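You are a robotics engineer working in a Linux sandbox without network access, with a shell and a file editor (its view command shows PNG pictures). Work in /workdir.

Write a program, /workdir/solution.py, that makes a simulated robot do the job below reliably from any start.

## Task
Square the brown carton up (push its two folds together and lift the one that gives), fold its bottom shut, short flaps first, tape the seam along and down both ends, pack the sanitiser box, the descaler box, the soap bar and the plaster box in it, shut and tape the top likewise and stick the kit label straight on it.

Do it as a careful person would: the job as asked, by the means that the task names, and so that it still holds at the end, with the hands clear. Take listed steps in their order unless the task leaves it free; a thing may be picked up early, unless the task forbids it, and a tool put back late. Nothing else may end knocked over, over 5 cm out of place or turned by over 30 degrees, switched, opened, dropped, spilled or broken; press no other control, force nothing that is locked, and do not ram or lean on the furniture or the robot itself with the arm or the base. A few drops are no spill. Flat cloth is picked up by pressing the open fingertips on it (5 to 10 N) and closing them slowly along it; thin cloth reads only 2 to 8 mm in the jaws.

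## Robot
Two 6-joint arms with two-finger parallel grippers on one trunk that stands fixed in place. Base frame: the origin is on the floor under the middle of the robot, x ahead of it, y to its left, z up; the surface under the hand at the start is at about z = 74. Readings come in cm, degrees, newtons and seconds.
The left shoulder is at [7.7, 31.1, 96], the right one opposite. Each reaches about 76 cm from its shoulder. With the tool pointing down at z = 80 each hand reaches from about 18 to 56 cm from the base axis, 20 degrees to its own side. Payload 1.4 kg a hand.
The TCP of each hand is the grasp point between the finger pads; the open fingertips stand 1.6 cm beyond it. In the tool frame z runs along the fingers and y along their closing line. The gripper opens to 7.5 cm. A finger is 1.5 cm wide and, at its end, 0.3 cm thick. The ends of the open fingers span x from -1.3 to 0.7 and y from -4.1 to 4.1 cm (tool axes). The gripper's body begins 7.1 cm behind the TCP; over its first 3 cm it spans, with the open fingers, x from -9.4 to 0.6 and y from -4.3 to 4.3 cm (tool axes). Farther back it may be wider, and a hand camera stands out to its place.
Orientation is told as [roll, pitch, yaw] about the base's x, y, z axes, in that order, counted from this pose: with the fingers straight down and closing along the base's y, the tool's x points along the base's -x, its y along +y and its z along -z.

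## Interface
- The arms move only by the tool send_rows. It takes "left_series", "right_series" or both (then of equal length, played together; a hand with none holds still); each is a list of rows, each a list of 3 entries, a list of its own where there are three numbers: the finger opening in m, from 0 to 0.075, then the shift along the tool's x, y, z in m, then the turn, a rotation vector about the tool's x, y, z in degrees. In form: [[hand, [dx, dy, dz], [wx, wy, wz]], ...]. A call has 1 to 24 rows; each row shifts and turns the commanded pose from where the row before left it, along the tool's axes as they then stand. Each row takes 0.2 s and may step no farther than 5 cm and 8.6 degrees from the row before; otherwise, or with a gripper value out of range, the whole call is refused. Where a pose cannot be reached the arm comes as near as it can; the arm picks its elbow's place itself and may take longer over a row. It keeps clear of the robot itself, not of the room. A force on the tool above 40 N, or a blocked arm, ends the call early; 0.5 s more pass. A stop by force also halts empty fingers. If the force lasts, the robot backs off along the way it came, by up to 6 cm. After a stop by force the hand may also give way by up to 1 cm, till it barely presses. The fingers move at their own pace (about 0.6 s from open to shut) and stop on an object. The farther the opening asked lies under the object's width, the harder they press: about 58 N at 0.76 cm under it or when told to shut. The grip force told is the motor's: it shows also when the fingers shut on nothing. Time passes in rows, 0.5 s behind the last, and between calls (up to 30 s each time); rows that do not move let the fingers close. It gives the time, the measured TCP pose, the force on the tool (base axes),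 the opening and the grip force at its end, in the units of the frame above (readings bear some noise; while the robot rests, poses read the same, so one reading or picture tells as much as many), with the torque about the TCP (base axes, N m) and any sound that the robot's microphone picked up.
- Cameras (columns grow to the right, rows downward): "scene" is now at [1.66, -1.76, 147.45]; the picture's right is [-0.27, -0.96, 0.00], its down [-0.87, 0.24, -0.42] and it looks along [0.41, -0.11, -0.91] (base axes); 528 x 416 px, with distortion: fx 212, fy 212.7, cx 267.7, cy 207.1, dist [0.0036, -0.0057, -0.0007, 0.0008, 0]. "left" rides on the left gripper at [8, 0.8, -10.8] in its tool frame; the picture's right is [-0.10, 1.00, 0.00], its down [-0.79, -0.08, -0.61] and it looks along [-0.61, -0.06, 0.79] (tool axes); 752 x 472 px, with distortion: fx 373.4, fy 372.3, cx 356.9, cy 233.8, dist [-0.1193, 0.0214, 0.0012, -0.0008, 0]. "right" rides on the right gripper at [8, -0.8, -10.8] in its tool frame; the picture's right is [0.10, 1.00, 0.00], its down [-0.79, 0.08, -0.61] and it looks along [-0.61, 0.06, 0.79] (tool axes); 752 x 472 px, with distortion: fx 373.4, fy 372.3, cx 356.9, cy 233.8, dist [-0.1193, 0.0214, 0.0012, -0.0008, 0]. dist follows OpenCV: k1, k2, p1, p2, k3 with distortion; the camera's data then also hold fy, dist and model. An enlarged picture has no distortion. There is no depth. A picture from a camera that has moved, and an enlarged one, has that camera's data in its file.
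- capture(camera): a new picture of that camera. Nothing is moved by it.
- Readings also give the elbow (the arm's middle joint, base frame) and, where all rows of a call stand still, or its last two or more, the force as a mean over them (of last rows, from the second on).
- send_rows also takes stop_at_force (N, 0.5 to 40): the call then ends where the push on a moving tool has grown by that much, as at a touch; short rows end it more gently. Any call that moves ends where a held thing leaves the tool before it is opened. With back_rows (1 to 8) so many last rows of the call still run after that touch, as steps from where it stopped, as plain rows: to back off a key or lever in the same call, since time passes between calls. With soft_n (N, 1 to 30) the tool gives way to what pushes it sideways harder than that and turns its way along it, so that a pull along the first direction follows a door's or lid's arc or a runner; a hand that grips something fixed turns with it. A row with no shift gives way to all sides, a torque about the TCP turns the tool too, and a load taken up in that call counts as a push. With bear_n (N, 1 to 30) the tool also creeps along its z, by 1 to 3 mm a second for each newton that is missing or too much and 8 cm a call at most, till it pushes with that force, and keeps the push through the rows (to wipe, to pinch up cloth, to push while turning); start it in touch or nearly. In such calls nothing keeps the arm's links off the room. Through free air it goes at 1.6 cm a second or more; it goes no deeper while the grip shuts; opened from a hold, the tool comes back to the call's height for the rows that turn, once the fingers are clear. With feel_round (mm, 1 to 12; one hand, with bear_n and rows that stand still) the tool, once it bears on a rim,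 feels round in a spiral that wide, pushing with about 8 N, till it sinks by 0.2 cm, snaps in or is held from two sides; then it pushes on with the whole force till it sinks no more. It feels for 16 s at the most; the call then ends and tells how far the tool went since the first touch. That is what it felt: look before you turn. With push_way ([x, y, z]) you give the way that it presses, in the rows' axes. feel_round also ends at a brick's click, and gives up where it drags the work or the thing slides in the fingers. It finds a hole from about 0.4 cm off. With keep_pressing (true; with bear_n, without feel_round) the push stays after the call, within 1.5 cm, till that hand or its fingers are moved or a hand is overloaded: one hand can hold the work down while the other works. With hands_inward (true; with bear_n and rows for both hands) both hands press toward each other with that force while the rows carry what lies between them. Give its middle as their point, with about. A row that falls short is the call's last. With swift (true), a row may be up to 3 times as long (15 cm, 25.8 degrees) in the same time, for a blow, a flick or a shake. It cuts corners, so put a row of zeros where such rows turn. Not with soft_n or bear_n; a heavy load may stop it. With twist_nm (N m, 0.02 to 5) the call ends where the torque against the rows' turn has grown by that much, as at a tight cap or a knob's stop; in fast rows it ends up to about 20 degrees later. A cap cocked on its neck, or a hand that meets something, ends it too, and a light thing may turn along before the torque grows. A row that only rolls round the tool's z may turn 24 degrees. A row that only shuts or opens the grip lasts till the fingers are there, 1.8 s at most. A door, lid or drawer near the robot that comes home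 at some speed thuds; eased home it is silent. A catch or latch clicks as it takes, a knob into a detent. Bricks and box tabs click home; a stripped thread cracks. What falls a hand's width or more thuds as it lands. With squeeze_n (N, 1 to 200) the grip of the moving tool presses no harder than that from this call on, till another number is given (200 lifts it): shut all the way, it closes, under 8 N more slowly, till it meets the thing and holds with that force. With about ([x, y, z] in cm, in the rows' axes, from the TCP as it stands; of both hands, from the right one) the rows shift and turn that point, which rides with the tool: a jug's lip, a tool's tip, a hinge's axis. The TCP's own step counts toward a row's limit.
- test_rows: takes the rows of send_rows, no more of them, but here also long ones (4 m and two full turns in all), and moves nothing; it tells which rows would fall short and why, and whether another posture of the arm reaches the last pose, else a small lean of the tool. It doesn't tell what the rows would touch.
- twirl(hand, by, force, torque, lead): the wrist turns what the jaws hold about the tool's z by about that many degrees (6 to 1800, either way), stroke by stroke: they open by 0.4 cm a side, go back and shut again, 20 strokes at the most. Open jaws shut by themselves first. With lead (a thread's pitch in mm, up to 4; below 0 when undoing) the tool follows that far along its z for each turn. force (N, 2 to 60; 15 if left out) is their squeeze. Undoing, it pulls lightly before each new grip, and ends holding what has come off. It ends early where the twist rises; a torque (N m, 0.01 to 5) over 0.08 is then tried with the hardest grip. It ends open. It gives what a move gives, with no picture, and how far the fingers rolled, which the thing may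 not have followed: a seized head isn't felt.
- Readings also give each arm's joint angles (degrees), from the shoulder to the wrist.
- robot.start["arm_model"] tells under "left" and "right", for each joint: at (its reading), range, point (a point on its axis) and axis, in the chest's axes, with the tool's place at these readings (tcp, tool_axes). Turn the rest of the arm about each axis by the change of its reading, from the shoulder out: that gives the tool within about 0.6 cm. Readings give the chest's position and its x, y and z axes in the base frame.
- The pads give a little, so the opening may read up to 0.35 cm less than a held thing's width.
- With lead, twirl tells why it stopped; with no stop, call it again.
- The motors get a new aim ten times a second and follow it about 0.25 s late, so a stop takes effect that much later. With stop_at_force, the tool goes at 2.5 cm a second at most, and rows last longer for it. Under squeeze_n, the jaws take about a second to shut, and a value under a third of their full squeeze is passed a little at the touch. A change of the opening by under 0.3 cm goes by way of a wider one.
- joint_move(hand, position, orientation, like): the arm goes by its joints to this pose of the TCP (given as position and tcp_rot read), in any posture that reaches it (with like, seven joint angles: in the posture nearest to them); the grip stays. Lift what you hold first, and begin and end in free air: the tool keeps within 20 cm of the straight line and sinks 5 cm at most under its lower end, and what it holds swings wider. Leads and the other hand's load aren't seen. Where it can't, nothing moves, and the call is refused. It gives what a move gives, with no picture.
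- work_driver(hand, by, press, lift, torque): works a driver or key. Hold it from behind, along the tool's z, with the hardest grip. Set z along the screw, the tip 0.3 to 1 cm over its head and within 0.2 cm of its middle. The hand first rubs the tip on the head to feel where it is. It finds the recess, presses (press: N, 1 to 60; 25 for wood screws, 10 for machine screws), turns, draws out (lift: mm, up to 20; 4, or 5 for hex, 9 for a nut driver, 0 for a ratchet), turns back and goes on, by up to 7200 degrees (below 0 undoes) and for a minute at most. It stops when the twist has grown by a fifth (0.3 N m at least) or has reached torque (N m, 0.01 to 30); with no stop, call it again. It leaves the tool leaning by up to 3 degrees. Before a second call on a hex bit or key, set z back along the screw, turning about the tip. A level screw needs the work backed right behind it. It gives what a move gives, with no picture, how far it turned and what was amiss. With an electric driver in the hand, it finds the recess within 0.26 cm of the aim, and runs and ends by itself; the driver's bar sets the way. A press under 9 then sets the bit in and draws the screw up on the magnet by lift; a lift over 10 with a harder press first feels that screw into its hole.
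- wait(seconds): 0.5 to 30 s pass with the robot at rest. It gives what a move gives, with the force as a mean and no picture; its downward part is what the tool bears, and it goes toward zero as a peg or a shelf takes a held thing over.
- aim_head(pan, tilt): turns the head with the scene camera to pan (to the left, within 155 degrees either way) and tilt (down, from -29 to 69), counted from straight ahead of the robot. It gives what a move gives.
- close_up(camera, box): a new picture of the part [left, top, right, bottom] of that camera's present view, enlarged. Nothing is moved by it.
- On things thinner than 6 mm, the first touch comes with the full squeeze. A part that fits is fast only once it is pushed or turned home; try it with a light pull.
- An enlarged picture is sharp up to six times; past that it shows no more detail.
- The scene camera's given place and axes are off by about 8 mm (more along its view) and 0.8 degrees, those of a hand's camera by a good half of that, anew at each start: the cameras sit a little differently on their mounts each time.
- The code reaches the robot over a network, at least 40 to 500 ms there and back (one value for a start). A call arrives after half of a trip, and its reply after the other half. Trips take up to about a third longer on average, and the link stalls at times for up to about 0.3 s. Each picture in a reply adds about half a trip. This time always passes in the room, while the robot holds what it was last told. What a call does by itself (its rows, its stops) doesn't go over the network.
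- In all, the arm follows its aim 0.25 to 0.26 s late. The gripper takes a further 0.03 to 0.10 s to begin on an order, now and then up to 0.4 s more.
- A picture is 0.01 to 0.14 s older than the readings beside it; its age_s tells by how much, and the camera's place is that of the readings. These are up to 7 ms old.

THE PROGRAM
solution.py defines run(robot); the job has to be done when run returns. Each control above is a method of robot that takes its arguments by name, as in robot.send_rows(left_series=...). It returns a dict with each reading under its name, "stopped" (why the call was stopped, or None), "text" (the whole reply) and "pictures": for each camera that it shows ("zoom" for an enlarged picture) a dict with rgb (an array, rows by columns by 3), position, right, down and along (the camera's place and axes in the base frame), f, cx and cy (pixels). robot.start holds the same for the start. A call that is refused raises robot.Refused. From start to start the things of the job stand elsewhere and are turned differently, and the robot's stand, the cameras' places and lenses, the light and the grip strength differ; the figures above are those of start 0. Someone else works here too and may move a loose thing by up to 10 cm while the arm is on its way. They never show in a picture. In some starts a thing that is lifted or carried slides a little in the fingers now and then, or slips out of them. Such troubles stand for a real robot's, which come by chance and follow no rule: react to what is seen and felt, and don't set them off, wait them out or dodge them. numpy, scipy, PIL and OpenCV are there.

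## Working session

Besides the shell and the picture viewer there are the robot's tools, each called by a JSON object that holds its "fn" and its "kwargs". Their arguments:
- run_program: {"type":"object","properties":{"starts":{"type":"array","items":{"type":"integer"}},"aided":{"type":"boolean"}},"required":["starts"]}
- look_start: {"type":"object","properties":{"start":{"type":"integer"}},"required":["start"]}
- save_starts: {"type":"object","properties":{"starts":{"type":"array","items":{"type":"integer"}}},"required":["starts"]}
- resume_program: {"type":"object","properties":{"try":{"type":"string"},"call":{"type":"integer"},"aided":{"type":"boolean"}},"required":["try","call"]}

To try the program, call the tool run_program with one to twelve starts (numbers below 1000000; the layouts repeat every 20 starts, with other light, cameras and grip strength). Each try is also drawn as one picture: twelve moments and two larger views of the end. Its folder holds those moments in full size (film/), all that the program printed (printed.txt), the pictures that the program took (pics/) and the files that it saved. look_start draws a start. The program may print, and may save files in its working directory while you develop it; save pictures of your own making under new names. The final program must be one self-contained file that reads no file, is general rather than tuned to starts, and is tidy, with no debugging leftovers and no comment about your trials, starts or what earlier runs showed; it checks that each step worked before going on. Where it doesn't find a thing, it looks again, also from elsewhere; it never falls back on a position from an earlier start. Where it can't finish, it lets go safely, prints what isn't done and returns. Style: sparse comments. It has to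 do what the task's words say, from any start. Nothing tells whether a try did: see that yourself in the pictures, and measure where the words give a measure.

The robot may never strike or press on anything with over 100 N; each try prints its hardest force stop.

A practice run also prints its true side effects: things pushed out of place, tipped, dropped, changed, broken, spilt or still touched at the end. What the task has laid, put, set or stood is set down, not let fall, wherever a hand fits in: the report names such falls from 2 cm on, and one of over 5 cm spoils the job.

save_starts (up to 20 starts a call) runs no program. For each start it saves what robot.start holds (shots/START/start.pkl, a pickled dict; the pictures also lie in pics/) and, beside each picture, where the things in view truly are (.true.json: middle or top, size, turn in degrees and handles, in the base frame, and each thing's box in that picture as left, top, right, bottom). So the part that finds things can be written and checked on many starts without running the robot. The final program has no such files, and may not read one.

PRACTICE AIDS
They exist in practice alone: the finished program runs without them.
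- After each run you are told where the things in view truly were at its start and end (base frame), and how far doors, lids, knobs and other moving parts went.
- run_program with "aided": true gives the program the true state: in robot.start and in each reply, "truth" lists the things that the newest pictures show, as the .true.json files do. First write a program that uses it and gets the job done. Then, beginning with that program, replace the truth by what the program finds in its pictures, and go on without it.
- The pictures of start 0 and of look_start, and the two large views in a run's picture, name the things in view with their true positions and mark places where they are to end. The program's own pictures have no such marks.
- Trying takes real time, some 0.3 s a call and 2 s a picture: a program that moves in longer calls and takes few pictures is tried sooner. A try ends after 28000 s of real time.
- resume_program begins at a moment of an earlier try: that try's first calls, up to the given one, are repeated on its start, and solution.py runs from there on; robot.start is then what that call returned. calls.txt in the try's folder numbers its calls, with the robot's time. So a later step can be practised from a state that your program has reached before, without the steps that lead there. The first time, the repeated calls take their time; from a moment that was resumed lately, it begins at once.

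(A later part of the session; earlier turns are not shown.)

```bash
cd /workdir; cat src/e_things.py
```

```text
# ---------------------------------------------------------------- the carton

NEAR, PORT, FAR, STARBOARD = range(4)
LYING, INVERTED, UPRIGHT, FACING, AVERTED = 'lying', 'inverted', 'upright', 'facing', 'averted'
ON_END = {FACING: -90, AVERTED: 90}
LONG, SHORT, FLAP = 10.17, 7.17, 7.15


class Carton(Place):
    """The carton about its middle: u along its long walls, corner the angle between two walls, and the
    flaps' angles (0 straight, 90 shut) at the end that is up or, when it lies, to the right of u."""

    def __init__(self, stance, values):
        super().__init__(values[:2], values[2])
        self.stance, self.values = stance, np.array(values, float)
        self.corner, self.flaps = values[3], self.values[4:]
        self.axes = self.R @ Rx(90 * (stance == LYING)) @ Ry(ON_END.get(stance, 0))
        height = {LYING: 0.3 + SHORT * sin(self.corner), INVERTED: 12.2, UPRIGHT: 5.25}.get(stance, LONG + 0.2)
        self.middle = self.o + height * Z
        self.rim = height + 5.05
        self.top = self.rim + 0.25

    def changed(self, place=None, corner=None, flaps=(), stance=None):
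        values = self.values.copy()
        if place:
            values[:3] = *place.o[:2], place.yaw
        if corner:
            values[3] = corner
        for side, angle in dict(flaps).items():
            values[4 + side] = angle
        return Carton(stance or self.stance, values)

    def panels(self):
        """Four walls and their flaps, each as a corner and its two sides."""
        s, t = LONG * X, SHORT * vec(cos(self.corner), sin(self.corner), 0)
        corners = [-s - t, t - s, s + t, s - t, -s - t]
        panels = []
        for side, angle in enumerate(self.flaps):
            first, run = corners[side], corners[side + 1] - corners[side]
            way, rim = unit(run), 4.7 + 0.35 * (side % 2)
            inward = vec(way[1], -way[0], 0)
            panels += [(first - 5.05 * Z, run, (5.05 + rim) * Z),
                       (first + 0.35 * way + rim * Z, run - 0.7 * way, FLAP * (inward * sin(angle) + Z * cos(angle)))]
            if self.stance in (LYING, INVERTED):
                panels.append((first + 0.35 * way - 5.05 * Z, run - 0.7 * way, (5.05 - rim - FLAP) * Z))
        panels = np.array(panels) @ self.axes.T
        panels[:, 0] += self.middle
        return panels

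    def solids(self, panels=None):
        panels = self.panels() if panels is None else panels
        normals = np.cross(panels[:, 1], panels[:, 2])
        normals *= 0.18 / np.linalg.norm(normals, axis=1, keepdims=True)
        faces = np.array([(1, 0, 0), (1, 1, 0), (1, 0, 1), (1, 1, 1)]) @ panels
        return np.concatenate([faces + normals[:, None], faces - normals[:, None]], axis=1)

    def blocks(self):
        return [Block(first + (a + b) / 2, frame(np.cross(a, b), a), vec(norm(a) / 2, norm(b) / 2, 0.2))
                for first, a, b in self.panels()]

    def seam(self, end):
        """The middle line of a strip over the upper (1) or lower (-1) end: its near tail, its length and its far
        tail, each as points and the way that they face."""
        tail, along = np.linspace(0.8, 3.2, 4)[:, None], np.linspace(-9, 9, 19)[:, None]
        near, far = ((side * 10.35 * X + end * (5.25 - tail) * Z, side * X) for side in (-1, 1))
        return [(self.middle + points @ self.axes.T, self.axes @ normal)
                for points, normal in (near, (along * X + end * 5.25 * Z, end * Z), far)]

    def lines(self, eye, panels):
        """Points on the panels' edges that show from the eye, each with its piece of the edge."""
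        t = (np.arange(7) + 0.5) / 7
        mix = np.array([(1, a, b) for a, b in zip(np.r_[t, 0 * t, 0 * t + 1], np.r_[0 * t + 1, t, t])])
        points = (mix @ panels).reshape(-1, 3)
        ways = panels[:, [1] * 7 + [2] * 14].reshape(-1, 3) / 7
        rays = (eye - points) / np.linalg.norm(eye - points, axis=1, keepdims=True)
        dual = np.linalg.inv(np.stack([panels[:, 1], panels[:, 2], np.cross(panels[:, 1], panels[:, 2])], axis=1))
        start, slope = (points - panels[:, :1]) @ dual, rays @ dual
        reach = -start[..., 2] / (slope[..., 2] + 1e-12)
        hit = start[..., :2] + reach[..., None] * slope[..., :2]
        shown = ~((reach > 0.45) & (abs(hit - 0.5) < 0.5).all(axis=2)).any(axis=0)
        return points[shown], ways[shown]


class CartonFit:
    """Fits the carton's outline and edges to one picture."""

    STEPS = vec(0.7, 0.7, 3, 3, 8, 8, 8, 8)

    def __init__(self, view):
        self.view = view
        self.card, self.tape = view.tint(CARD), view.tint(TAPE)
        self.evidence = (2 * self.card + self.tape - 1) * view.clear
        self.strength = view.edges()

    def score(self, carton):
        panels = carton.panels()
        strength, length = self.strength(*carton.lines(self.view.eye, panels))
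        outline = self.view.total(self.evidence, carton.solids(panels)) / self.view.scale(carton.middle) ** 2
        return outline + 0.8 * (strength - 0.3) @ length

    def polish(self, carton, free, rounds=2):
        def made(x):
            values = carton.values.copy()
            values[free] = x
            return Carton(carton.stance, values)
        return made(climb(lambda x: self.score(made(x)), carton.values[free], self.STEPS[free], rounds))

    def search(self, guess, yaws):
        """The guess at each of these yaws, laid over the largest patch of card."""
        z = guess.middle[2]
        return [Carton(guess.stance, self.view.centred(lambda pose: Carton(guess.stance, pose).solids(),
                                                       np.r_[0, 0, yaw, guess.values[3:]], pixels, z))
                for _, pixels in self.view.blobs(self.card, z, 3.5)[:1] for yaw in yaws]

    def fit(self, guess, flaps=(), corners=(), yaws=()):
        """The best fit; flaps tells for each flap that may have moved the range of its angle."""
        flaps = dict(flaps)
        guesses = [guess.changed(corner=corner) for corner in corners] or [guess]
        guesses += [found for one in guesses for found in self.search(one, yaws)]
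        best = max((self.polish(one, [0, 1, 2], 1) for one in sorted(guesses, key=self.score)[-3:]), key=self.score)
        for _ in range(2):
            free = [0, 1, 2] + [3] * int(best.corner > 10)
            for side, (low, high) in flaps.items():
                cut = self.cut_edge(best) if side == NEAR else None
                if cut is None:
                    angles = np.arange(max(low, 55) if side == NEAR else low, high + 1, 2.5)
                    free += [4 + side] * (side != NEAR)
                best = max((best.changed(flaps={side: angle}) for angle in (angles if cut is None else [cut])),
                           key=self.score)
            best = self.polish(best, free)
        return best

    def cut_edge(self, carton):
        """The near flap's angle by the flutes in its cut edge, which show unless it is bent well inward."""
        flap, angles = Flap(carton, NEAR), np.arange(-100, 45)
        lines = np.array([flap.point(angle, FLAP) for angle in angles])[:, None] + np.outer(np.arange(-5.5, 5.5, 0.09), flap.along)
        light = self.view.sample(self.view.light, lines)
        ripple = np.median(abs(light[:, 3:] - light[:, :-3]), axis=1) * self.view.sample(self.card, lines).mean(axis=1)
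        return angles[ripple.argmax()] if ripple.max() > 0.13 else None

    def taped(self, carton, points):
        """At which points of its middle line the carton is of a deeper colour, or shinier, than to both sides."""
        view = self.view
        depth = np.log((view.rgb[..., 0] + 0.02) / (view.rgb[..., 2] + 0.02))

        def excess(image):
            left, *middle, right = (view.sample(image, points + b * carton.v) for b in (-5, -1, 1, 5))
            return np.array(middle) - (left + right) / 2
        return (excess(depth) + np.maximum(0, excess(view.light)) > 0.12).all(axis=0)

    def tape_score(self, carton):
        """How far the strip on the bottom shows where this stance has it."""
        return sum((2 * self.taped(carton, points) - 1).sum()
                   for points, normal in carton.seam(1 if carton.stance == INVERTED else -1)
                   if normal @ (self.view.eye - points[0]) > 0)

    def match(self, carton):
        """How much of the fitted outline is card, and how much of the card round it is in that outline."""
        brown, solids = np.maximum(self.card, self.tape), carton.solids()
        inside = self.view.total(self.card * self.view.clear, solids)
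        around = self.view.total(self.card * self.view.clear, [carton.middle + 1.25 * (s - carton.middle) for s in solids]
                                 + list(solids))
        return min(self.view.share(brown, solids), inside / max(1, around))


# ---------------------------------------------------------------- the other things

GOODS = {'sanitiser box': (GREEN, vec(8.2, 4.6, 3.6)), 'descaler box': (RED, vec(7.8, 4.4, 3.0)),
         'soap bar': (ORANGE, vec(7.5, 4.6, 2.6)), 'plaster box': (BLUE, vec(7.0, 4.2, 2.8))}
CIRCLE = np.array([(cos(a), sin(a), 0) for a in range(0, 360, 15)])
GUN_HANDLE = cuboid(vec(0.1, 0, 0), np.eye(3), vec(6.2, 1.1, 1.5))
GUN_ROLL = np.vstack([vec(12.7, 2.6, w) + 5.4 * CIRCLE for w in (-2.4, 2.4)])
GUN_ROLLER = vec(23.3, -3.2, 0)
GUN_WEB = np.linspace((20, -3.9, 0), (23.6, -4.5, 0), 12)
GUN_HEIGHT = 2.9
LABEL = np.array([(a, b, 0) for a in (-4.5, 4.5) for b in (-3, 3)], float)
LABEL_HEIGHT = 7.5
BOARD = 0.8


class Good(Place):
    """One of the goods, lying with its length along u at some height over the table."""

    def __init__(self, name, origin, yaw, floor):
        super().__init__(origin, yaw)
        self.name, self.floor, self.size = name, floor, GOODS[name][1]
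        self.middle = self(0, 0, floor + self.size[2] / 2)
        self.shape = Block(self.middle, self.R, self.size / 2)


def fit_outline(view, mask, solids_of, starts, core_of=None):
    """The x, y and yaw at which solids best hold a mask and their core is best filled by it."""
    inside, outside = mask * view.clear, (1 - mask) * view.clear

    def score(pose):
        return view.total(inside, solids_of(pose)) - view.total(outside, (core_of or solids_of)(pose))
    return climb(score, max(starts, key=score), (0.5, 0.5, 4), 3)


def find_flat(view):
    """The flat carton; the slots between its flaps tell which way round it lies."""
    fit = CartonFit(view)
    carton = fit.fit(Carton(LYING, (0, 0, 0, 3.5, 0, 0, 0, 0)), yaws=range(0, 180, 10))

    def slots(one):
        lines = np.array([[one(a, side * b, 1.1) for side in (-1, 1) for b in range(6, 12)]
                          for a in np.arange(-3.8, -1.9, 0.1)])
        return view.sample(view.light, lines).mean(axis=1).min()
    carton = fit.polish(min(carton, carton.changed(Place(carton.o, wrap(carton.yaw + 180))), key=slots), [0, 1, 2])
    return carton if fit.match(carton) > 0.85 else None


def find_gun(view):
    """The place of the gun's handle, with u toward its roller."""
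    z, red, tape = TABLE + GUN_HEIGHT, view.tint(RED), view.tint(TAPE)

    def solids(pose):
        return [vec(*pose[:2], z) + part @ Rz(pose[2]).T for part in (GUN_HANDLE, GUN_ROLL)]
    for area, pixels in view.blobs(tape, z, 1.5)[:3]:
        if area > 30:
            roll = view.lift(np.argwhere(view.patch(pixels)).mean(axis=0)[::-1], z)
            starts = [np.r_[(roll - Rz(yaw) @ GUN_ROLL.mean(axis=0))[:2], yaw] for yaw in range(0, 360, 5)]
            pose = fit_outline(view, np.maximum(red, tape), solids, starts)
            handle = solids(pose)[:1]
            if (view.share(np.maximum(red, tape), solids(pose)) > 0.8 and view.share(red, handle) > 0.6
                    and view.total(red, handle) > 12 * view.scale(roll) ** 2):
                return Place(pose, wrap(pose[2]))
    return None


def find_good(view, name, floor):
    colour, size = GOODS[name]
    z = TABLE + floor + size[2]

    def box(pose):
        return [cuboid(*Good(name, pose, pose[2], floor).shape)]

    def lid(pose):
        return [box(pose)[0][1::2]]
    best = (0.8, None)
    for area, pixels in view.blobs(view.tint(colour), z, 2.6):
        mask = view.patch(pixels) * view.clear
        if 8 < area < 70 and (mask * (view.saturation < 0.2) * (view.value > GREY)).sum() > 0.06 * mask.sum():
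            starts = [view.centred(box, vec(0, 0, yaw), np.argwhere(mask)[:, ::-1], z) for yaw in range(0, 180, 15)]
            pose = fit_outline(view, mask, box, starts, lid)
            match = min(view.share(mask, lid(pose)), view.total(mask, box(pose)) / mask.sum())
            best = max(best, (match, Good(name, pose, pose[2], floor)), key=lambda pair: pair[0])
    return best[1]


def find_label(view):
    """The place of the label, with u from its free end into its slate blue feeder, against which three edges show."""
    z, slate = TABLE + LABEL_HEIGHT, view.tint(SLATE) * (view.value < 0.45)
    sides = [([(a, 3 * side, 0) for a in np.linspace(-1.5, 4, 12)], side * Y) for side in (-1, 1)]
    sides.append(([(4.5, b, 0) for b in np.linspace(-2.5, 2.5, 12)], X))

    def across(image, pose, offset):
        points = np.array([np.array(points) + offset * out for points, out in sides])
        return view.sample(image, vec(*pose[:2], z) + points @ Rz(pose[2]).T)

    def contrast(pose, width=0.2):
        return (across(view.light, pose, -width) - across(view.light, pose, width)).mean()
    for area, pixels in view.blobs(slate, z, 0.8, 0.8):
        paper = np.argwhere(view.patch(pixels) * (view.value > 0.55))[:, ::-1]
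        if 30 < area < 260 and len(paper):
            middle = view.lift(paper.mean(axis=0), z)
            starts = [np.r_[(middle - back * Rz(yaw) @ X)[:2], yaw] for yaw in range(-180, 180, 10) for back in (0, 1, 2)]
            pose = climb(contrast, max(starts, key=lambda pose: contrast(pose, 0.8)), (0.4, 0.4, 4), 3)
            if across(slate, pose, 0.8).mean(axis=1).min() > 0.5 and across(view.value, pose, -0.4).mean(axis=1).min() > 0.55:
                return Place(pose, wrap(pose[2]))
    return None


def find_paper(view, guess, z, tilt=0.0):
    """The place of the label over the carton, whose colour shows round its rim."""
    rim = [((a, 3 * side, 0), side * Y) for side in (-1, 1) for a in np.linspace(-4, 4, 12)]
    rim += [((4.5 * side, b, 0), side * X) for side in (-1, 1) for b in np.linspace(-2.5, 2.5, 6)]
    points, out = (np.array(part) for part in zip(*rim))
    colour = np.minimum(view.saturation, 0.4)

    def contrast(pose, width=0.2):
        inner, outer = (vec(*pose[:2], z) + (points + by * out) @ (Rz(pose[2]) @ Ry(tilt)).T for by in (-width, width))
        seen = view.sample(view.clear, inner) * view.sample(view.clear, outer)
        return seen @ (view.sample(colour, outer) - view.sample(colour, inner)) / max(seen.sum(), 12)
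    starts = [np.r_[guess(a, b)[:2], guess.yaw + turn] for a in range(-3, 4) for b in np.arange(-2, 2.1, 0.5)
              for turn in range(-15, 16, 5)]
    pose = climb(contrast, max(starts, key=lambda pose: contrast(pose, 0.5)), (0.4, 0.3, 3), 3)
    return Place(pose, pose[2]) if contrast(pose) > 0.12 else None


def find_step(view, places, half):
    """Of these places, the one along whose v the table's plane most clearly turns brighter toward u."""
    across = np.linspace(-half, half, 40)[:, None]

    def contrast(place):
        near, far = (place(a, 0) + across * place.v for a in (-0.7, 0.7))
        seen = view.sample(view.clear, near) * view.sample(view.clear, far)
        return np.mean(seen * np.clip(view.sample(view.light, far) - view.sample(view.light, near), -0.2, 0.2))
    best = max(places, key=contrast)
    return best if contrast(best) > 0.06 else None


def find_edge(view, carton):
    """The table's front edge; the robot's own stand hides one that is very near."""
    places = [Place((x, carton.o[1]), yaw) for x in np.arange(20, carton.o[0] - 7, 0.5) for yaw in range(-6, 7, 2)]
    return (places and find_step(view, places, 30)) or Place((19, 0), 0)


def find_wall(view, gun):
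    """The foot of the wall to the right of the gun; where none shows, one is taken to be near."""
    places = [Place((60, y), yaw) for y in gun.o[1] - np.arange(14, 45, 0.5) for yaw in range(-96, -83, 2)]
    return find_step(view, places, 14) or Place((60, gun.o[1] - 25), -90)


def find_leaflet(view):
    """The middle of the foot of the leaflet that stands on the table, found by its drawings of cartons."""
    drawings = [view.lift(pixels, TABLE) for area, pixels in view.blobs(view.tint((27, 14, 0.3, 2, 9)), TABLE, 1, 1.2)
                if 12 < area < 130]
    if len(drawings) < 2:
        return None
    lowest = sorted(drawings, key=lambda points: points[:, 0].min())[:2]
    x, y = lowest[0][:, 0].min(), 0.93 * np.mean([points[:, 1].mean() for points in lowest])
    places = [Place((x - back, y), yaw) for back in np.arange(-3, 9, 0.5) for yaw in range(-30, 31, 2)]
    return find_step(view, places, 16) or Place((x - 4, y), 0)


FINGERTIP = np.array([(x, y * thick, z) for z, thick, back in ((1.3, 0.3, -0.5), (-1.4, 0.65, -3.0))
                      for x in (0.6, back) for y in (-1, 1)])


def find_fingertip(view, p, R, within):
    """The pixel at which the TCP of a shut hand shows, or None; both edges of its dark grey tip must stand out."""
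    scale, apex = view.scale(p), view.project(p + 1.3 * R[:, 2])
    finger = view.cover([p + FINGERTIP @ R.T])
    rim = np.ones((int(0.6 * scale) | 1,) * 2, np.uint8)
    offsets = np.dstack(np.indices(finger.shape)[::-1]) - apex
    near = np.linalg.norm(offsets, axis=2) < 2 * scale
    outside, inside = (cv2.dilate(finger, rim) - finger) * near, (finger - cv2.erode(finger, rim)) * near
    left, top, width, height = cv2.boundingRect(outside)
    way = offsets[inside > 0].mean(axis=0)
    side = offsets @ vec(-way[1], way[0]) > 0
    tone = np.minimum(view.light, np.log(0.55)) + np.clip(2 * view.saturation - 0.3, 0, 0.5)
    score = 1.0
    for half in side, ~side:
        kernel = sum(sign * (part * half) / (part * half).sum() for sign, part in ((1.0, outside), (-1.0, inside)))
        contrast = cv2.matchTemplate(tone.astype(np.float32),
                                     kernel[top:top + height, left:left + width].astype(np.float32), cv2.TM_CCORR)
        score = score * np.sqrt(np.maximum(contrast, 0))
    rows, columns = np.indices(score.shape)
    score[np.hypot(rows - top, columns - left) > within * scale] = 0
    _, best, _, at = cv2.minMaxLoc(score)
    return view.project(p + 0.15 * R[:, 2]) + at - (left, top) if best > 0.2 else None
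```

```bash
cd /workdir; cat src/f_watch.py
```

```text
# ---------------------------------------------------------------- looking

class Watcher(Mover):
    """The robot with its cameras and what it has last seen."""

    PARK = {name: Way(vec(26, 47 * side, 102), Rz(30 * side) @ Ry(-15) @ DOWN) for name, side in ((LEFT, 1), (RIGHT, -1))}
    PLATE = cuboid(vec(0, 0, 86), np.eye(3), vec(16.5, 31, 3.5))
    HAND_EYE, HAND_GAZE = vec(8, 0, -10.8), frame(vec(-0.61, 0, 0.79), X)
    REGIONS = [(vec(46, -14, TABLE), vec(28, 56, 0)), (vec(42, 16, TABLE), vec(24, 32, 4)),
               (vec(50, -52, TABLE), vec(26, 40, 0))]
    POSTURES = [(-20, 35, 100, 60, 45, 95), (0, 0, 100, 65, 70, 5), (25, -5, 100, 65, 70, -20), (55, 40, 60, 30, 55, 45),
                (45, 55, 70, 5, 55, 50), (55, 45, 80, 10, 50, -15), (50, -5, 155, -30, 70, -95), (15, 35, 80, 50, 55, -30),
                (-5, 30, 85, 70, 70, -70)]
    MOUNT_SPREAD, ZERO_SPREAD = vec(0.6, 0.6, 0.9, 0.7, 0.7, 0.7), vec(0.5, 0.45, 0.45, 1.8, 1.8, 1.8)

    def __init__(self, robot):
        super().__init__(robot)
        self.mount, self.white, self.whole = np.zeros(6), 255.0, None
        self.carton = self.gun = self.label = self.edge = None
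        self.goods, self.board = {}, []
        self.match = 1.0

    def park(self, *names):
        for name in names or HANDS:
            if norm(self.hands[name].goal.p - self.PARK[name].p) > 0.5:
                self.travel(name, self.PARK[name], step=4)
            self.align(name)

    def look(self, centre, half):
        """An enlarged picture from the head, with the robot itself blanked out."""
        box = self.whole.box(cuboid(centre, np.eye(3), half * np.ones(3)))
        view = View(self.call('close_up', camera='scene', box=box)['pictures']['zoom'], self.mount, self.white)
        view.hide([self.PLATE])
        for name, hand in self.hands.items():
            shoulder, elbow = hand.arm.chain(hand.q)[0][:2]
            view.hide(balls=self.balls(name, hand.q, hand.opening) + vec(0, 0, 0, 1.1))
            view.hide(balls=np.c_[np.linspace(shoulder, elbow, 6), np.full(6, 5.5)])
        return view

    def glance(self, name, target):
        """A picture from a hand's camera, taken from above a point."""
        eye = vec(np.clip(target[0] - 6, 28, 42), target[1], TABLE + 34)
        axes = [frame(target - eye, X) @ Rz(roll) @ self.HAND_GAZE.T for roll in range(0, 360, 30)]
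        ways = [Way(eye - R @ self.HAND_EYE, R, grip=7.5) for R in axes]
        self.travel(name, self.choose(name, ways, lambda way: [way]), hold=2)
        height, width = self.robot.start['pictures'][name]['rgb'].shape[:2]
        picture = self.call('close_up', camera=name, box=[0, 0, width, height])['pictures']['zoom']
        self.park(name)
        return View(picture, white=white_of(picture['rgb']))

    def sweep(self):
        """Pictures of the whole table, first from the head and then from the hands."""
        self.park()
        for region in self.REGIONS:
            yield self.look(*region)
        for name, x, y in (LEFT, 30, 5), (LEFT, 50, 10), (LEFT, 36, 32), (RIGHT, 42, -20), (RIGHT, 42, -52):
            yield self.glance(name, vec(x, y, TABLE))

    def seek(self, what, find, half, last=None, views=()):
        """Finds a thing where it last was or else anywhere on the table, and then looks at it closely."""
        found = find(self.look(last.o + 3 * Z, half)) if last else None
        if found and norm(found.o - last.o) < 3:
            return found
        for view in itertools.chain(views, self.sweep()):
            found = find(view)
            if found:
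                return find(self.look(found.o + 3 * Z, half)) or found
        raise Trouble(f'the {what} was not found')

    def calibrate(self):
        """Corrects the head camera's pose and the joints' zeros until the fingertips show where the arms have them."""
        seen, errors = [], np.zeros(18)
        spread = np.r_[self.MOUNT_SPREAD, self.ZERO_SPREAD, self.ZERO_SPREAD]

        def arms(values):
            return {LEFT: Arm(LEFT, values[6:12]), RIGHT: Arm(RIGHT, values[12:])}

        def misses(values):
            true = arms(values)
            found = [(view.remount(values[:6]).project(true[name].pose(q + true[name].offsets)[0]) - pixel) / scale
                     for view, pixel, scale, name, q in seen]
            return np.r_[np.ravel(found) / 0.25, 0.5 * values / spread]
        self.things['unseen'] = [Block(vec(50, 0, TABLE), np.eye(3), vec(50, 100, 8))]
        for name, hand in self.hands.items():
            for q in self.POSTURES:
                self.travel(name, Way(*hand.arm.pose(vec(*q)), grip=0), step=4, hold=2)
                view, arm = self.look(hand.fingertip, vec(6, 6, 0)), arms(errors)[name]
                pixel = find_fingertip(view, *arm.pose(hand.q + arm.offsets), 3.5)
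                if pixel is not None:
                    seen.append((view, pixel, view.scale(hand.p), name, hand.q))
                    errors = optimize.least_squares(misses, np.zeros(18), loss='soft_l1').x
                    self.mount = errors[:6]
            self.park(name)
        del self.things['unseen']
        fit = optimize.least_squares(misses, errors, loss='cauchy')
        if (np.hypot(*fit.fun[:-18].reshape(-1, 2).T) < 2).sum() < 10:
            raise Trouble('the fingertips were not found in the pictures')
        self.mount = fit.x[:6]
        self.left.arm, self.right.arm = arms(fit.x).values()

    def survey(self):
        self.move(**{name: hand.swing(self.PARK[name]) for name, hand in self.hands.items()})
        self.park()
        self.call('aim_head', pan=-12, tilt=60)
        picture = self.call('capture', camera='scene')['pictures']['scene']
        self.white = white_of(picture['rgb'])
        self.whole = View(picture)
        if not self.left.arm.offsets.any():
            self.calibrate()
        self.whole.remount(self.mount)
        table, left, right = (self.look(*region) for region in self.REGIONS)
        self.see_flat([table])
        self.see_gun([right, table])
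        self.see_label([left, table])
        self.board = [self.see_good(name, BOARD, [left, table]) for name in GOODS]
        self.edge = find_edge(table, self.carton)
        self.things['wall'] = [find_wall(right, self.gun).block((0, 30), (-80, 80), (0, 120))]
        table.hide([cuboid(block.centre, block.R, block.half + 1.5) for key in ('carton', 'gun', *GOODS)
                    for block in self.things[key]])
        leaflet = find_leaflet(table)
        if leaflet:
            axes = leaflet.R @ Ry(22)
            self.things['leaflet'] = [Block(leaflet.o + axes @ vec(5, 0, 15), axes, vec(5, 22.5, 16))]

    def keep(self, carton):
        self.carton, self.things['carton'] = carton, carton.blocks()
        return carton

    def see_flat(self, views=()):
        self.match = 0.95
        return self.keep(self.seek('flat carton', find_flat, vec(21, 21, 0), self.carton, views))

    def see_carton(self, *guesses, flaps=(), corners=(), by_tape=False):
        """Fits the carton anew, as whichever of the guesses suits it best."""
        guesses = guesses or [self.carton]
        for half, turns in (19, (0,)), (32, range(-80, 100, 20)):
            fit = CartonFit(self.look(guesses[0].middle, vec(half, half, 6)))
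            carton = max((fit.fit(guess, flaps, corners, guess.yaw + vec(*turns)) for guess in guesses),
                         key=lambda one: fit.score(one) + (by_tape and 10 * fit.tape_score(one)))
            self.match = fit.match(carton)
            if self.match > 0.86:
                return self.keep(carton) if half < 20 else self.refit(carton, flaps)
            self.park()
        raise Trouble('the carton does not look as it should')

    def refit(self, carton, flaps=()):
        return self.keep(CartonFit(self.look(carton.middle, vec(19, 19, 6))).fit(carton, flaps))

    def confirm_carton(self):
        """Just before a touch: the carton must still be where it was seen."""
        fit = CartonFit(self.look(self.carton.middle, vec(21, 21, 6)))
        if fit.match(self.carton) < self.match - 0.07:
            now = fit.fit(self.carton, yaws=[self.carton.yaw])
            if norm(now.o - self.carton.o) > 1.2 or abs(now.yaw - self.carton.yaw) > 6:
                raise Trouble('the carton has been moved')

    def confirm(self, what, find, place, half):
        """Just before a grasp: a thing that shows must not be elsewhere than it was."""
        now = find(self.look(place.o + 3 * Z, half + vec(8, 8, 0)))
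        if now and norm(now.o - place.o) > 1.5:
            raise Trouble(f'the {what} has been moved')

    def keep_gun(self, gun):
        self.gun = gun
        self.things['gun'] = [gun.block((-6.2, 7), (-1.5, 1.5), (-9, 4.6)), gun.block((7, 18.2), (-3, 8), (-9, 5.8)),
                              gun.block((18, 24.6), (-4.6, 1), (-9, 5.4))]
        return gun

    def see_gun(self, views=()):
        return self.keep_gun(self.seek('tape gun', find_gun, vec(20, 20, 0), self.gun, views))

    def see_label(self, views=()):
        self.label = self.seek('label', find_label, vec(12, 12, 5), self.label, views)
        self.things['feeder'] = [self.label.block((-2.2, 9.8), (-6, 6), (-9, LABEL_HEIGHT))]
        return self.label

    def keep_good(self, good):
        self.goods[good.name], self.things[good.name] = good, [good.shape]
        return good

    def see_good(self, name, floor, views=()):
        return self.keep_good(self.seek(name, lambda view: find_good(view, name, floor), vec(9, 9, 0),
                                        self.goods.get(name), views))


class Worker(Watcher):
    """Tries steps again, with the hands brought clear in between."""

    def __init__(self, robot):
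        super().__init__(robot)
        self.rescue, self.attempt = None, 1

    def insist(self, step, *arguments, tries=3):
        for self.attempt in range(1, tries + 1):
            self.left.most_lead = self.right.most_lead = Hand.MOST_LEAD
            try:
                return step(*arguments)
            except Trouble as trouble:
                print(f"{step.__name__.replace('_', ' ')}, try {self.attempt}: {trouble}")
                self.back_off()
        raise Trouble(f"'{step.__name__.replace('_', ' ')}' failed {tries} times")

    def back_off(self):
        """Sets down what is carried, lets go and parks, as far as each of these can be done."""
        rescue, self.rescue = self.rescue, None
        for action, *arguments in ((self.relax,), (rescue or self.relax,), (self.withdraw, LEFT), (self.withdraw, RIGHT),
                                   (self.park, LEFT), (self.park, RIGHT)):
            with contextlib.suppress(Trouble):
                action(*arguments)

    def relax(self):
        self.move(step=1.5, **{name: Way(hand.p, hand.R, 0 * Z if hand.goal.force[2] < 0 else hand.goal.force * Z)
                               for name, hand in self.hands.items()})

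    def withdraw(self, name):
        hand = self.hands[name]
        self.loads[name] = self.loads[name][:0]
        if self.clearance(name, [hand.q], hand.opening, ('arm', 'stand')).min() < 4:
            self.set_grip(name, min(7.5, hand.opening + 1.5))
            self.move(step=1.5, **{name: Way(hand.p - 6 * hand.R[:, 2] + 2 * Z)})

    def go(self, name, ways, **options):
        self.move(**{name: ways}, **options)
```

```bash
cd /workdir; cat src/g_tube.py
```

```text
# ---------------------------------------------------------------- from the flat carton to a standing tube

def left_fold(tube):
    return Place(tube(-10 - SHORT * cos(tube.corner), 0), tube.yaw)


def thin(toward, angle):
    """Tool axes that lean over the flat side of the fingers."""
    return lean(toward, angle, Rz(90) @ toward)


class Squarer(Worker):
    """Squares the flat carton up and stands it on its top end."""

    FLAT = Place((46, -19), -92)
    BARE = ('table', 'carton', 'arm')

    def __init__(self, robot):
        super().__init__(robot)
        self.spot = None

    def room(self, points, skip=()):
        """How near points come to the things, the board under the goods included."""
        board = [good.block((-6.3, 6.3), (-4.5, 4.5), (-9, BOARD)) for good in self.board]
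        points = np.reshape(points, (-1, 3))
        return min(gaps(np.c_[points, np.zeros(len(points))], board).min(), self.gap(points, skip))

    def inside(self, points):
        """How far the outermost of these points lies behind the table's front edge."""
        return self.edge.local(points)[..., 0].min()

    def grip_card(self, *names):
        self.move(hold=3, squeeze_n=200, **{name: self.hands[name].goal._replace(grip=0) for name in names})
        self.call('wait', seconds=0.5)
        if not all(0.1 < self.hands[name].opening < 0.6 for name in names):
            raise Trouble('a flap is not in the jaws as it should be')

    def postures(self, flat):
        """For each touch on a carton that lay like this, the tool's freest axes and how free they are."""
        at = left_fold(flat)
        out = (at(16, -2) - self.left.arm.base) * vec(1, 1, 0)
        touches = [(LEFT, [(16.5, -10.2, 0.3), (16, -13.3, 2.2)],
                    [thin(Rz(turn) @ at.v, angle) for turn in (-20, -30) for angle in (50, 44, 39)]),
                   (RIGHT, [(22, -12, 0)], [thin(at.v, angle) for angle in (38, 30)]),
                   (LEFT, [(16, -2, 1)], [lean(out, angle, -out) for angle in (30, 38, 44)]),
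                   (RIGHT, [(35.5, -4, 0)], [thin(-at.u, angle) for angle in (20, 10)]),
                   (RIGHT, [(20, -4, 13)], [thin(-at.u, angle) for angle in (18, 28)])]
        for name, spots, options in touches:
            yield max(((min(8, self.ease(name, [tip(at(*spot), R) for spot in spots], self.BARE)), R) for R in options),
                      key=lambda pair: pair[0])

    def flat_ease(self, flat, least=-10):
        """How freely a flat carton that lay here could be opened."""
        at = left_fold(flat)
        ease = min(8, 5 * self.inside([at(22, -14.5), at(36.5, -4)]),
                   4 * self.room(flat.outline((-17.3, 17.3), (-12.2, 12.2)), self.BARE) + 3)
        postures = self.postures(flat)
        for _ in range(5):
            if ease > least:
                ease = min(ease, next(postures)[0])
        return ease

    def best_flat(self):
        best = (-np.inf, None)
        places = [Place((x, y), yaw) for x in range(36, 53) for y in range(-36, -7, 2) for yaw in range(-115, -69, 5)]
        for cost, place in sorted(((0.12 * norm(place.o - self.FLAT.o) + 0.06 * abs(place.yaw - self.FLAT.yaw), place)
                                   for place in places), key=lambda pair: pair[0]):
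            if 8 - cost > best[0]:
                worth = self.flat_ease(self.carton.changed(place), best[0] + cost) - cost
                best = max(best, (worth, place), key=lambda pair: pair[0])
        return self.carton.changed(best[1])

    def lay_out(self):
        """Slides the flat carton to where both hands can work on it."""
        self.park()
        self.see_flat()
        goal = None
        for stroke in range(6):
            ease = self.flat_ease(self.carton) if abs(wrap(self.carton.yaw - self.FLAT.yaw)) < 26 else -np.inf
            if ease > 4:
                return
            goal = goal or self.best_flat()
            if ease > min(5, self.flat_ease(goal) - 3) - stroke:
                return
            self.slide(goal)
            self.see_flat()
        raise Trouble('the flat carton does not slide into place')

    def slide(self, goal):
        """One stroke toward a place, with two fingertips pressed on the flat carton."""
        flat, skip = self.carton, self.BARE

        def path(bulge):
            return [Place(place.o + bulge * sin(180 * t), place.yaw) for t in np.linspace(0, 1, 13)
                    for place in [flat.toward(goal, t)]]

        def free(bulge):
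            gap = [min(self.room(place.outline((-17.3, 17.3), (-12.2, 12.2)), skip), self.inside(place.o) - 8, 2)
                   for place in path(bulge)]
            return min(gap[2:-1]) + np.mean(gap) - 0.03 * norm(bulge)
        places = path(max((vec(x, y, 0) for x in range(-12, 7, 3) for y in range(-9, 10, 3)), key=free))
        places = [place for place in places if abs(place.yaw - flat.yaw) < 58]
        middle = places[len(places) // 2]

        def ways(name, spot, angle, press=0.0):
            toward = middle(*spot) - self.hands[name].arm.base
            R = lean(vec(*toward[:2], 0) + 25 * self.hands[name].arm.side * Y, angle, -X)
            points = [place(*spot, 0.9) for place in places]
            drags = [0.45 * press * unit(b - a + 1e-9) for a, b in zip(points, points[1:])]
            return [tip(point, R, drag - press * Z, 0) for point, drag in zip(points, [ZERO] + drags)]

        def worth(name, spot, angle):
            track = ways(name, spot, angle)
            return (min(10, self.ease(name, track[::3] + track[-1:], skip), 3 * self.inside([w.p for w in track]) - 3)
                    - 0.08 * angle - 0.25 * norm(middle(*spot) - middle.o + 8 * self.hands[name].arm.side * Y))
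        spots = [(a, b) for a in (-14, -10, -6, 2, 6, 10, 14) for b in (-9, -4, 0, 4, 9)]
        best = {name: {spot: max((worth(name, spot, angle), angle) for angle in (20, 30, 42)) for spot in spots}
                for name in HANDS}
        pairs = [(a, b) for a in spots for b in spots if (middle(*a) - middle(*b))[1] > 11
                 and all((place(*a) - place(*b))[1] > 8 for place in places)]
        pair = max(pairs, key=lambda pair: min(best[LEFT][pair[0]][0], best[RIGHT][pair[1]][0])
                   + 0.2 * (best[LEFT][pair[0]][0] + best[RIGHT][pair[1]][0]))
        tracks = {name: ways(name, spot, best[name][spot][1], 7) for name, spot in zip(HANDS, pair)}
        for name, track in tracks.items():
            self.travel(name, Way(track[0].p + 3 * Z, track[0].R, grip=0))
        self.confirm_carton()
        self.move(step=1, hold=1, **{name: [Way(track[0].p), track[0]] for name, track in tracks.items()})
        self.move(step=1.2, hold=2, **{name: track[1:] for name, track in tracks.items()})
        self.move(step=1.5, **{name: [Way(hand.p), Way(hand.p + 5 * Z)] for name, hand in self.hands.items()})
        self.keep(flat.changed(places[-1]))
        self.park()

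    def crack(self):
        """Bends the upper long flap of the bottom end up, so that a finger can pin the one below it."""
        self.lay_out()
        at = left_fold(self.carton)
        _, prying, holding, _, _ = (R for _, R in self.postures(self.carton))
        push, upright = unit(at(16, -2) - at(22, -12)), thin(at.v, 0)

        def hold(force):
            return tip(at(16, -2, 1.5), holding, -11 * Z - force * push)

        def finger(b, z, R, force=ZERO):
            return tip(at(22, b, z), R, force, 0)

        def lifting(angle):
            along, up = np.interp(angle, (0, 35, 65), (5, 3, 2)), np.interp(angle, (0, 13, 80), (0, 3.5, 7))
            force = along * (push * cos(angle) - Z * sin(angle)) + up * (push * sin(angle) + Z * cos(angle))
            return finger(-5 - 6.8 * cos(angle), 0.4 + 6.8 * sin(angle), prying, force)
        self.travel(LEFT, tip(at(16, -2, 4), holding, grip=0))
        self.travel(RIGHT, finger(-13.9, 1.5, upright), hold=2)
        self.settle(*HANDS)
        self.confirm_carton()
        self.touch(RIGHT, finger(-13.9, -1, upright))
        table = at.local(self.right.fingertip)[2]
        self.move(left=tip(at(16, -2, 1.7), holding), step=1)
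        self.move(left=[hold(0), hold(3)], step=0.7)
        for above in 0.3, 0.5:
            self.move(right=[finger(-13.7, table + above, upright), finger(-12.3, table + above, upright, 3 * push)],
                      step=0.5, hold=1)
            edge = at.local(self.right.fingertip)[1]
            if edge > -13.1:
                break
        if not -13.3 < edge < -11.3:
            raise Trouble("the fingertip has not found the flap's edge")
        self.move(right=finger(edge + 0.4, table + 0.1, prying, 5 * push), step=1)
        self.move(right=[lifting(angle) for angle in (6, 13, 20, 28, 36, 44)], step=0.7)
        self.call('wait', seconds=3)
        self.move(right=finger(-12.5, 3.6, prying), step=1)
        self.move(left=[tip(at(16, -2, 1.5), holding), tip(at(10, 0, 8), holding)],
                  right=finger(-14, 8, thin(at.v, 15)), step=2)
        self.park()
        if self.see_carton(self.carton.changed(flaps={PORT: -25}), flaps={PORT: (-60, 0)}).flaps[PORT] > -14:
            raise Trouble('the flap did not come up')

    def open_up(self):
        """Pins the lower layer, pushes the right fold toward the left one and lifts it."""
        self.park()
        seeing = {'flaps': {PORT: (-60, 0)}, 'corners': (3.5, 25, 50, 70, 90)}
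        carton = self.see_carton(**seeing)
        if carton.corner > 45:
            return
        at = left_fold(carton)
        wedge, _, _, low, high = (R for _, R in self.postures(carton))
        push = unit(at(16.5, -9) - at(34, -4))

        def pin(force=ZERO):
            return tip(at(16.5, -10.2, 0.3), wedge, force - 12 * Z)

        def lifting(angle, effort=1.0):
            up, along = push * sin(angle) + Z * cos(angle), push * cos(angle) - Z * sin(angle)
            force = np.interp(angle, (0, 45, 90), (5, 4, 1)) * along + np.interp(angle, (0, 25, 135), (1, 3, 4)) * up
            point = at(20 + 14 * cos(angle) + np.interp(angle, (0, 60), (0, 0.4)), -4,
                       0.35 + 14 * sin(angle) - np.interp(angle, (0, 15, 90), (0.5, 1, 1.5)))
            R = low if angle < 20 else thin(-at.u, 12) if angle < 70 else high
            return tip(point, R, effort * force, 0)
        if carton.corner < 12:
            first = [tip(at(35.5, -4, 4), low, grip=0), tip(at(35.5, -4, 0.1), low), tip(at(34, -4, 0.1), low, 5 * push)]
        else:
            start = lifting(carton.corner, 0)
            first = [start._replace(p=start.p + 3 * at.u + 2 * Z), start._replace(p=start.p + at.u), start]
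        self.travel(LEFT, tip(at(14, -13.3, 8), wedge, grip=0))
        self.travel(RIGHT, first[0])
        self.move(left=tip(at(16, -13.3, 2.2), wedge), right=first[0])
        self.settle(*HANDS)
        self.confirm_carton()
        self.move(left=[tip(at(16.5, -10.2, 1), wedge), pin(10 * Z)], right=first[1], step=1)
        self.move(left=pin(), step=1)
        self.move(left=pin(-3 * push), right=first[2], step=0.5)
        self.move(right=[lifting(angle) for angle in (10, 25, 45, 65, 85, 97) if angle > carton.corner], step=0.8)
        self.call('wait', seconds=3)
        self.move(right=[lifting(angle, 0) for angle in (90, 75, 60, 45)], step=1)
        self.move(left=[tip(at(16.5, -10.2, 0.6), wedge), tip(at(16, -14, 4), wedge)], step=1)
        self.keep(carton.changed(Place(at(10 + SHORT * cos(62), 0), at.yaw), 62))
        self.park()
        if self.see_carton(**seeing).corner < 45:
            raise Trouble('the carton has not opened')

    def choose_spot(self):
        """Where the carton will stand: in good reach of both hands, with room round it."""
        def worth(spot):
            skip = ('carton', 'gun', 'stand')
            free = min(self.room(spot.outline((-12, 12), (-9, 9)), skip) - 1,
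                       self.gap(spot.outline((-14, 4), (-9, 15), 5), skip),
                       self.gap(spot.outline((0, 20), (-4, 4), 8), skip),
                       self.inside(spot(-7.5, 0)))
            return 3 * min(free, 1.5) - 0.3 * norm(spot.o - vec(43, -18, TABLE))
        spots = [Place((x, y), np.interp(y, (-26, -17), (-31, -24))) for x in range(38, 49) for y in range(-27, -14)]
        self.spot = max(spots, key=worth)

    def stand(self):
        """Takes the tube by its bent flap and stands it, bottom end up, on the spot."""
        self.park()
        standing = self.carton.changed(self.spot, stance=INVERTED)
        guesses = [self.carton, standing if self.carton.stance == LYING else self.carton.changed(stance=LYING)]
        tube = self.see_carton(*guesses, flaps={PORT: (-60, 0)})
        if tube.stance == INVERTED:
            return
        out = Z * cos(tube.flaps[PORT]) - Y * sin(tube.flaps[PORT])
        standing = tube.changed(self.spot, stance=INVERTED)
        corners = (tube.solids().reshape(-1, 3) - tube.middle) @ tube.axes

        def poses(lift):
            between = []
            for t in np.linspace(0, 1, 9):
                place = tube.toward(standing, t)
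                R = place.R @ Rx(90 - 90 * t)
                between.append((place(0, 0, lift - (corners @ R[2]).min()), R))
            return [(tube.middle, tube.axes)] + between + [(standing.middle, standing.axes)]
        path = max(map(poses, (2, 4, 6, 9)),
                   key=lambda path: min(1.5, self.room([p + corners @ R.T for p, R in path[2:-2]], ('carton',))))

        def ways(slant, shift):
            pinch = shift * X + SHORT * vec(cos(tube.corner), sin(tube.corner), 0) + 5.05 * Z + 4.6 * out
            axes = frame(X * sin(slant) - out * cos(slant), -X)
            held = [Way(p + R @ pinch, R @ axes, grip=0) for p, R in path]
            clear = [Way(p + R @ (pinch + 3.5 * out - 5 * axes[:, 2]), R @ axes, grip=4) for p, R in (path[0], path[-1])]
            return clear[:1] + held + clear[1:]
        name, *grasp = max(itertools.product(HANDS, (60, 50, 40, 30, 20, 0), (-3, -6.5)),
                           key=lambda option: self.ease(option[0], ways(*option[1:]), ('carton', 'arm')))
        before, first, *carried, last, after = ways(*grasp)
        self.travel(name, before)
        self.confirm_carton()
        self.go(name, first._replace(grip=4), step=1.5, hold=2)
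        self.settle(name)
        self.grip_card(name)
        self.go(name, carried, step=2, hold=2)
        self.settle(name)
        self.go(name, raised(last, -0.4), step=0.7, hold=2)
        self.set_grip(name, 4)
        self.go(name, after, step=1.5)
        self.keep(standing)
        self.park()
        if self.see_carton(standing, tube, flaps={PORT: (-60, 0)}).stance != INVERTED:
            raise Trouble('the tube does not stand')
```

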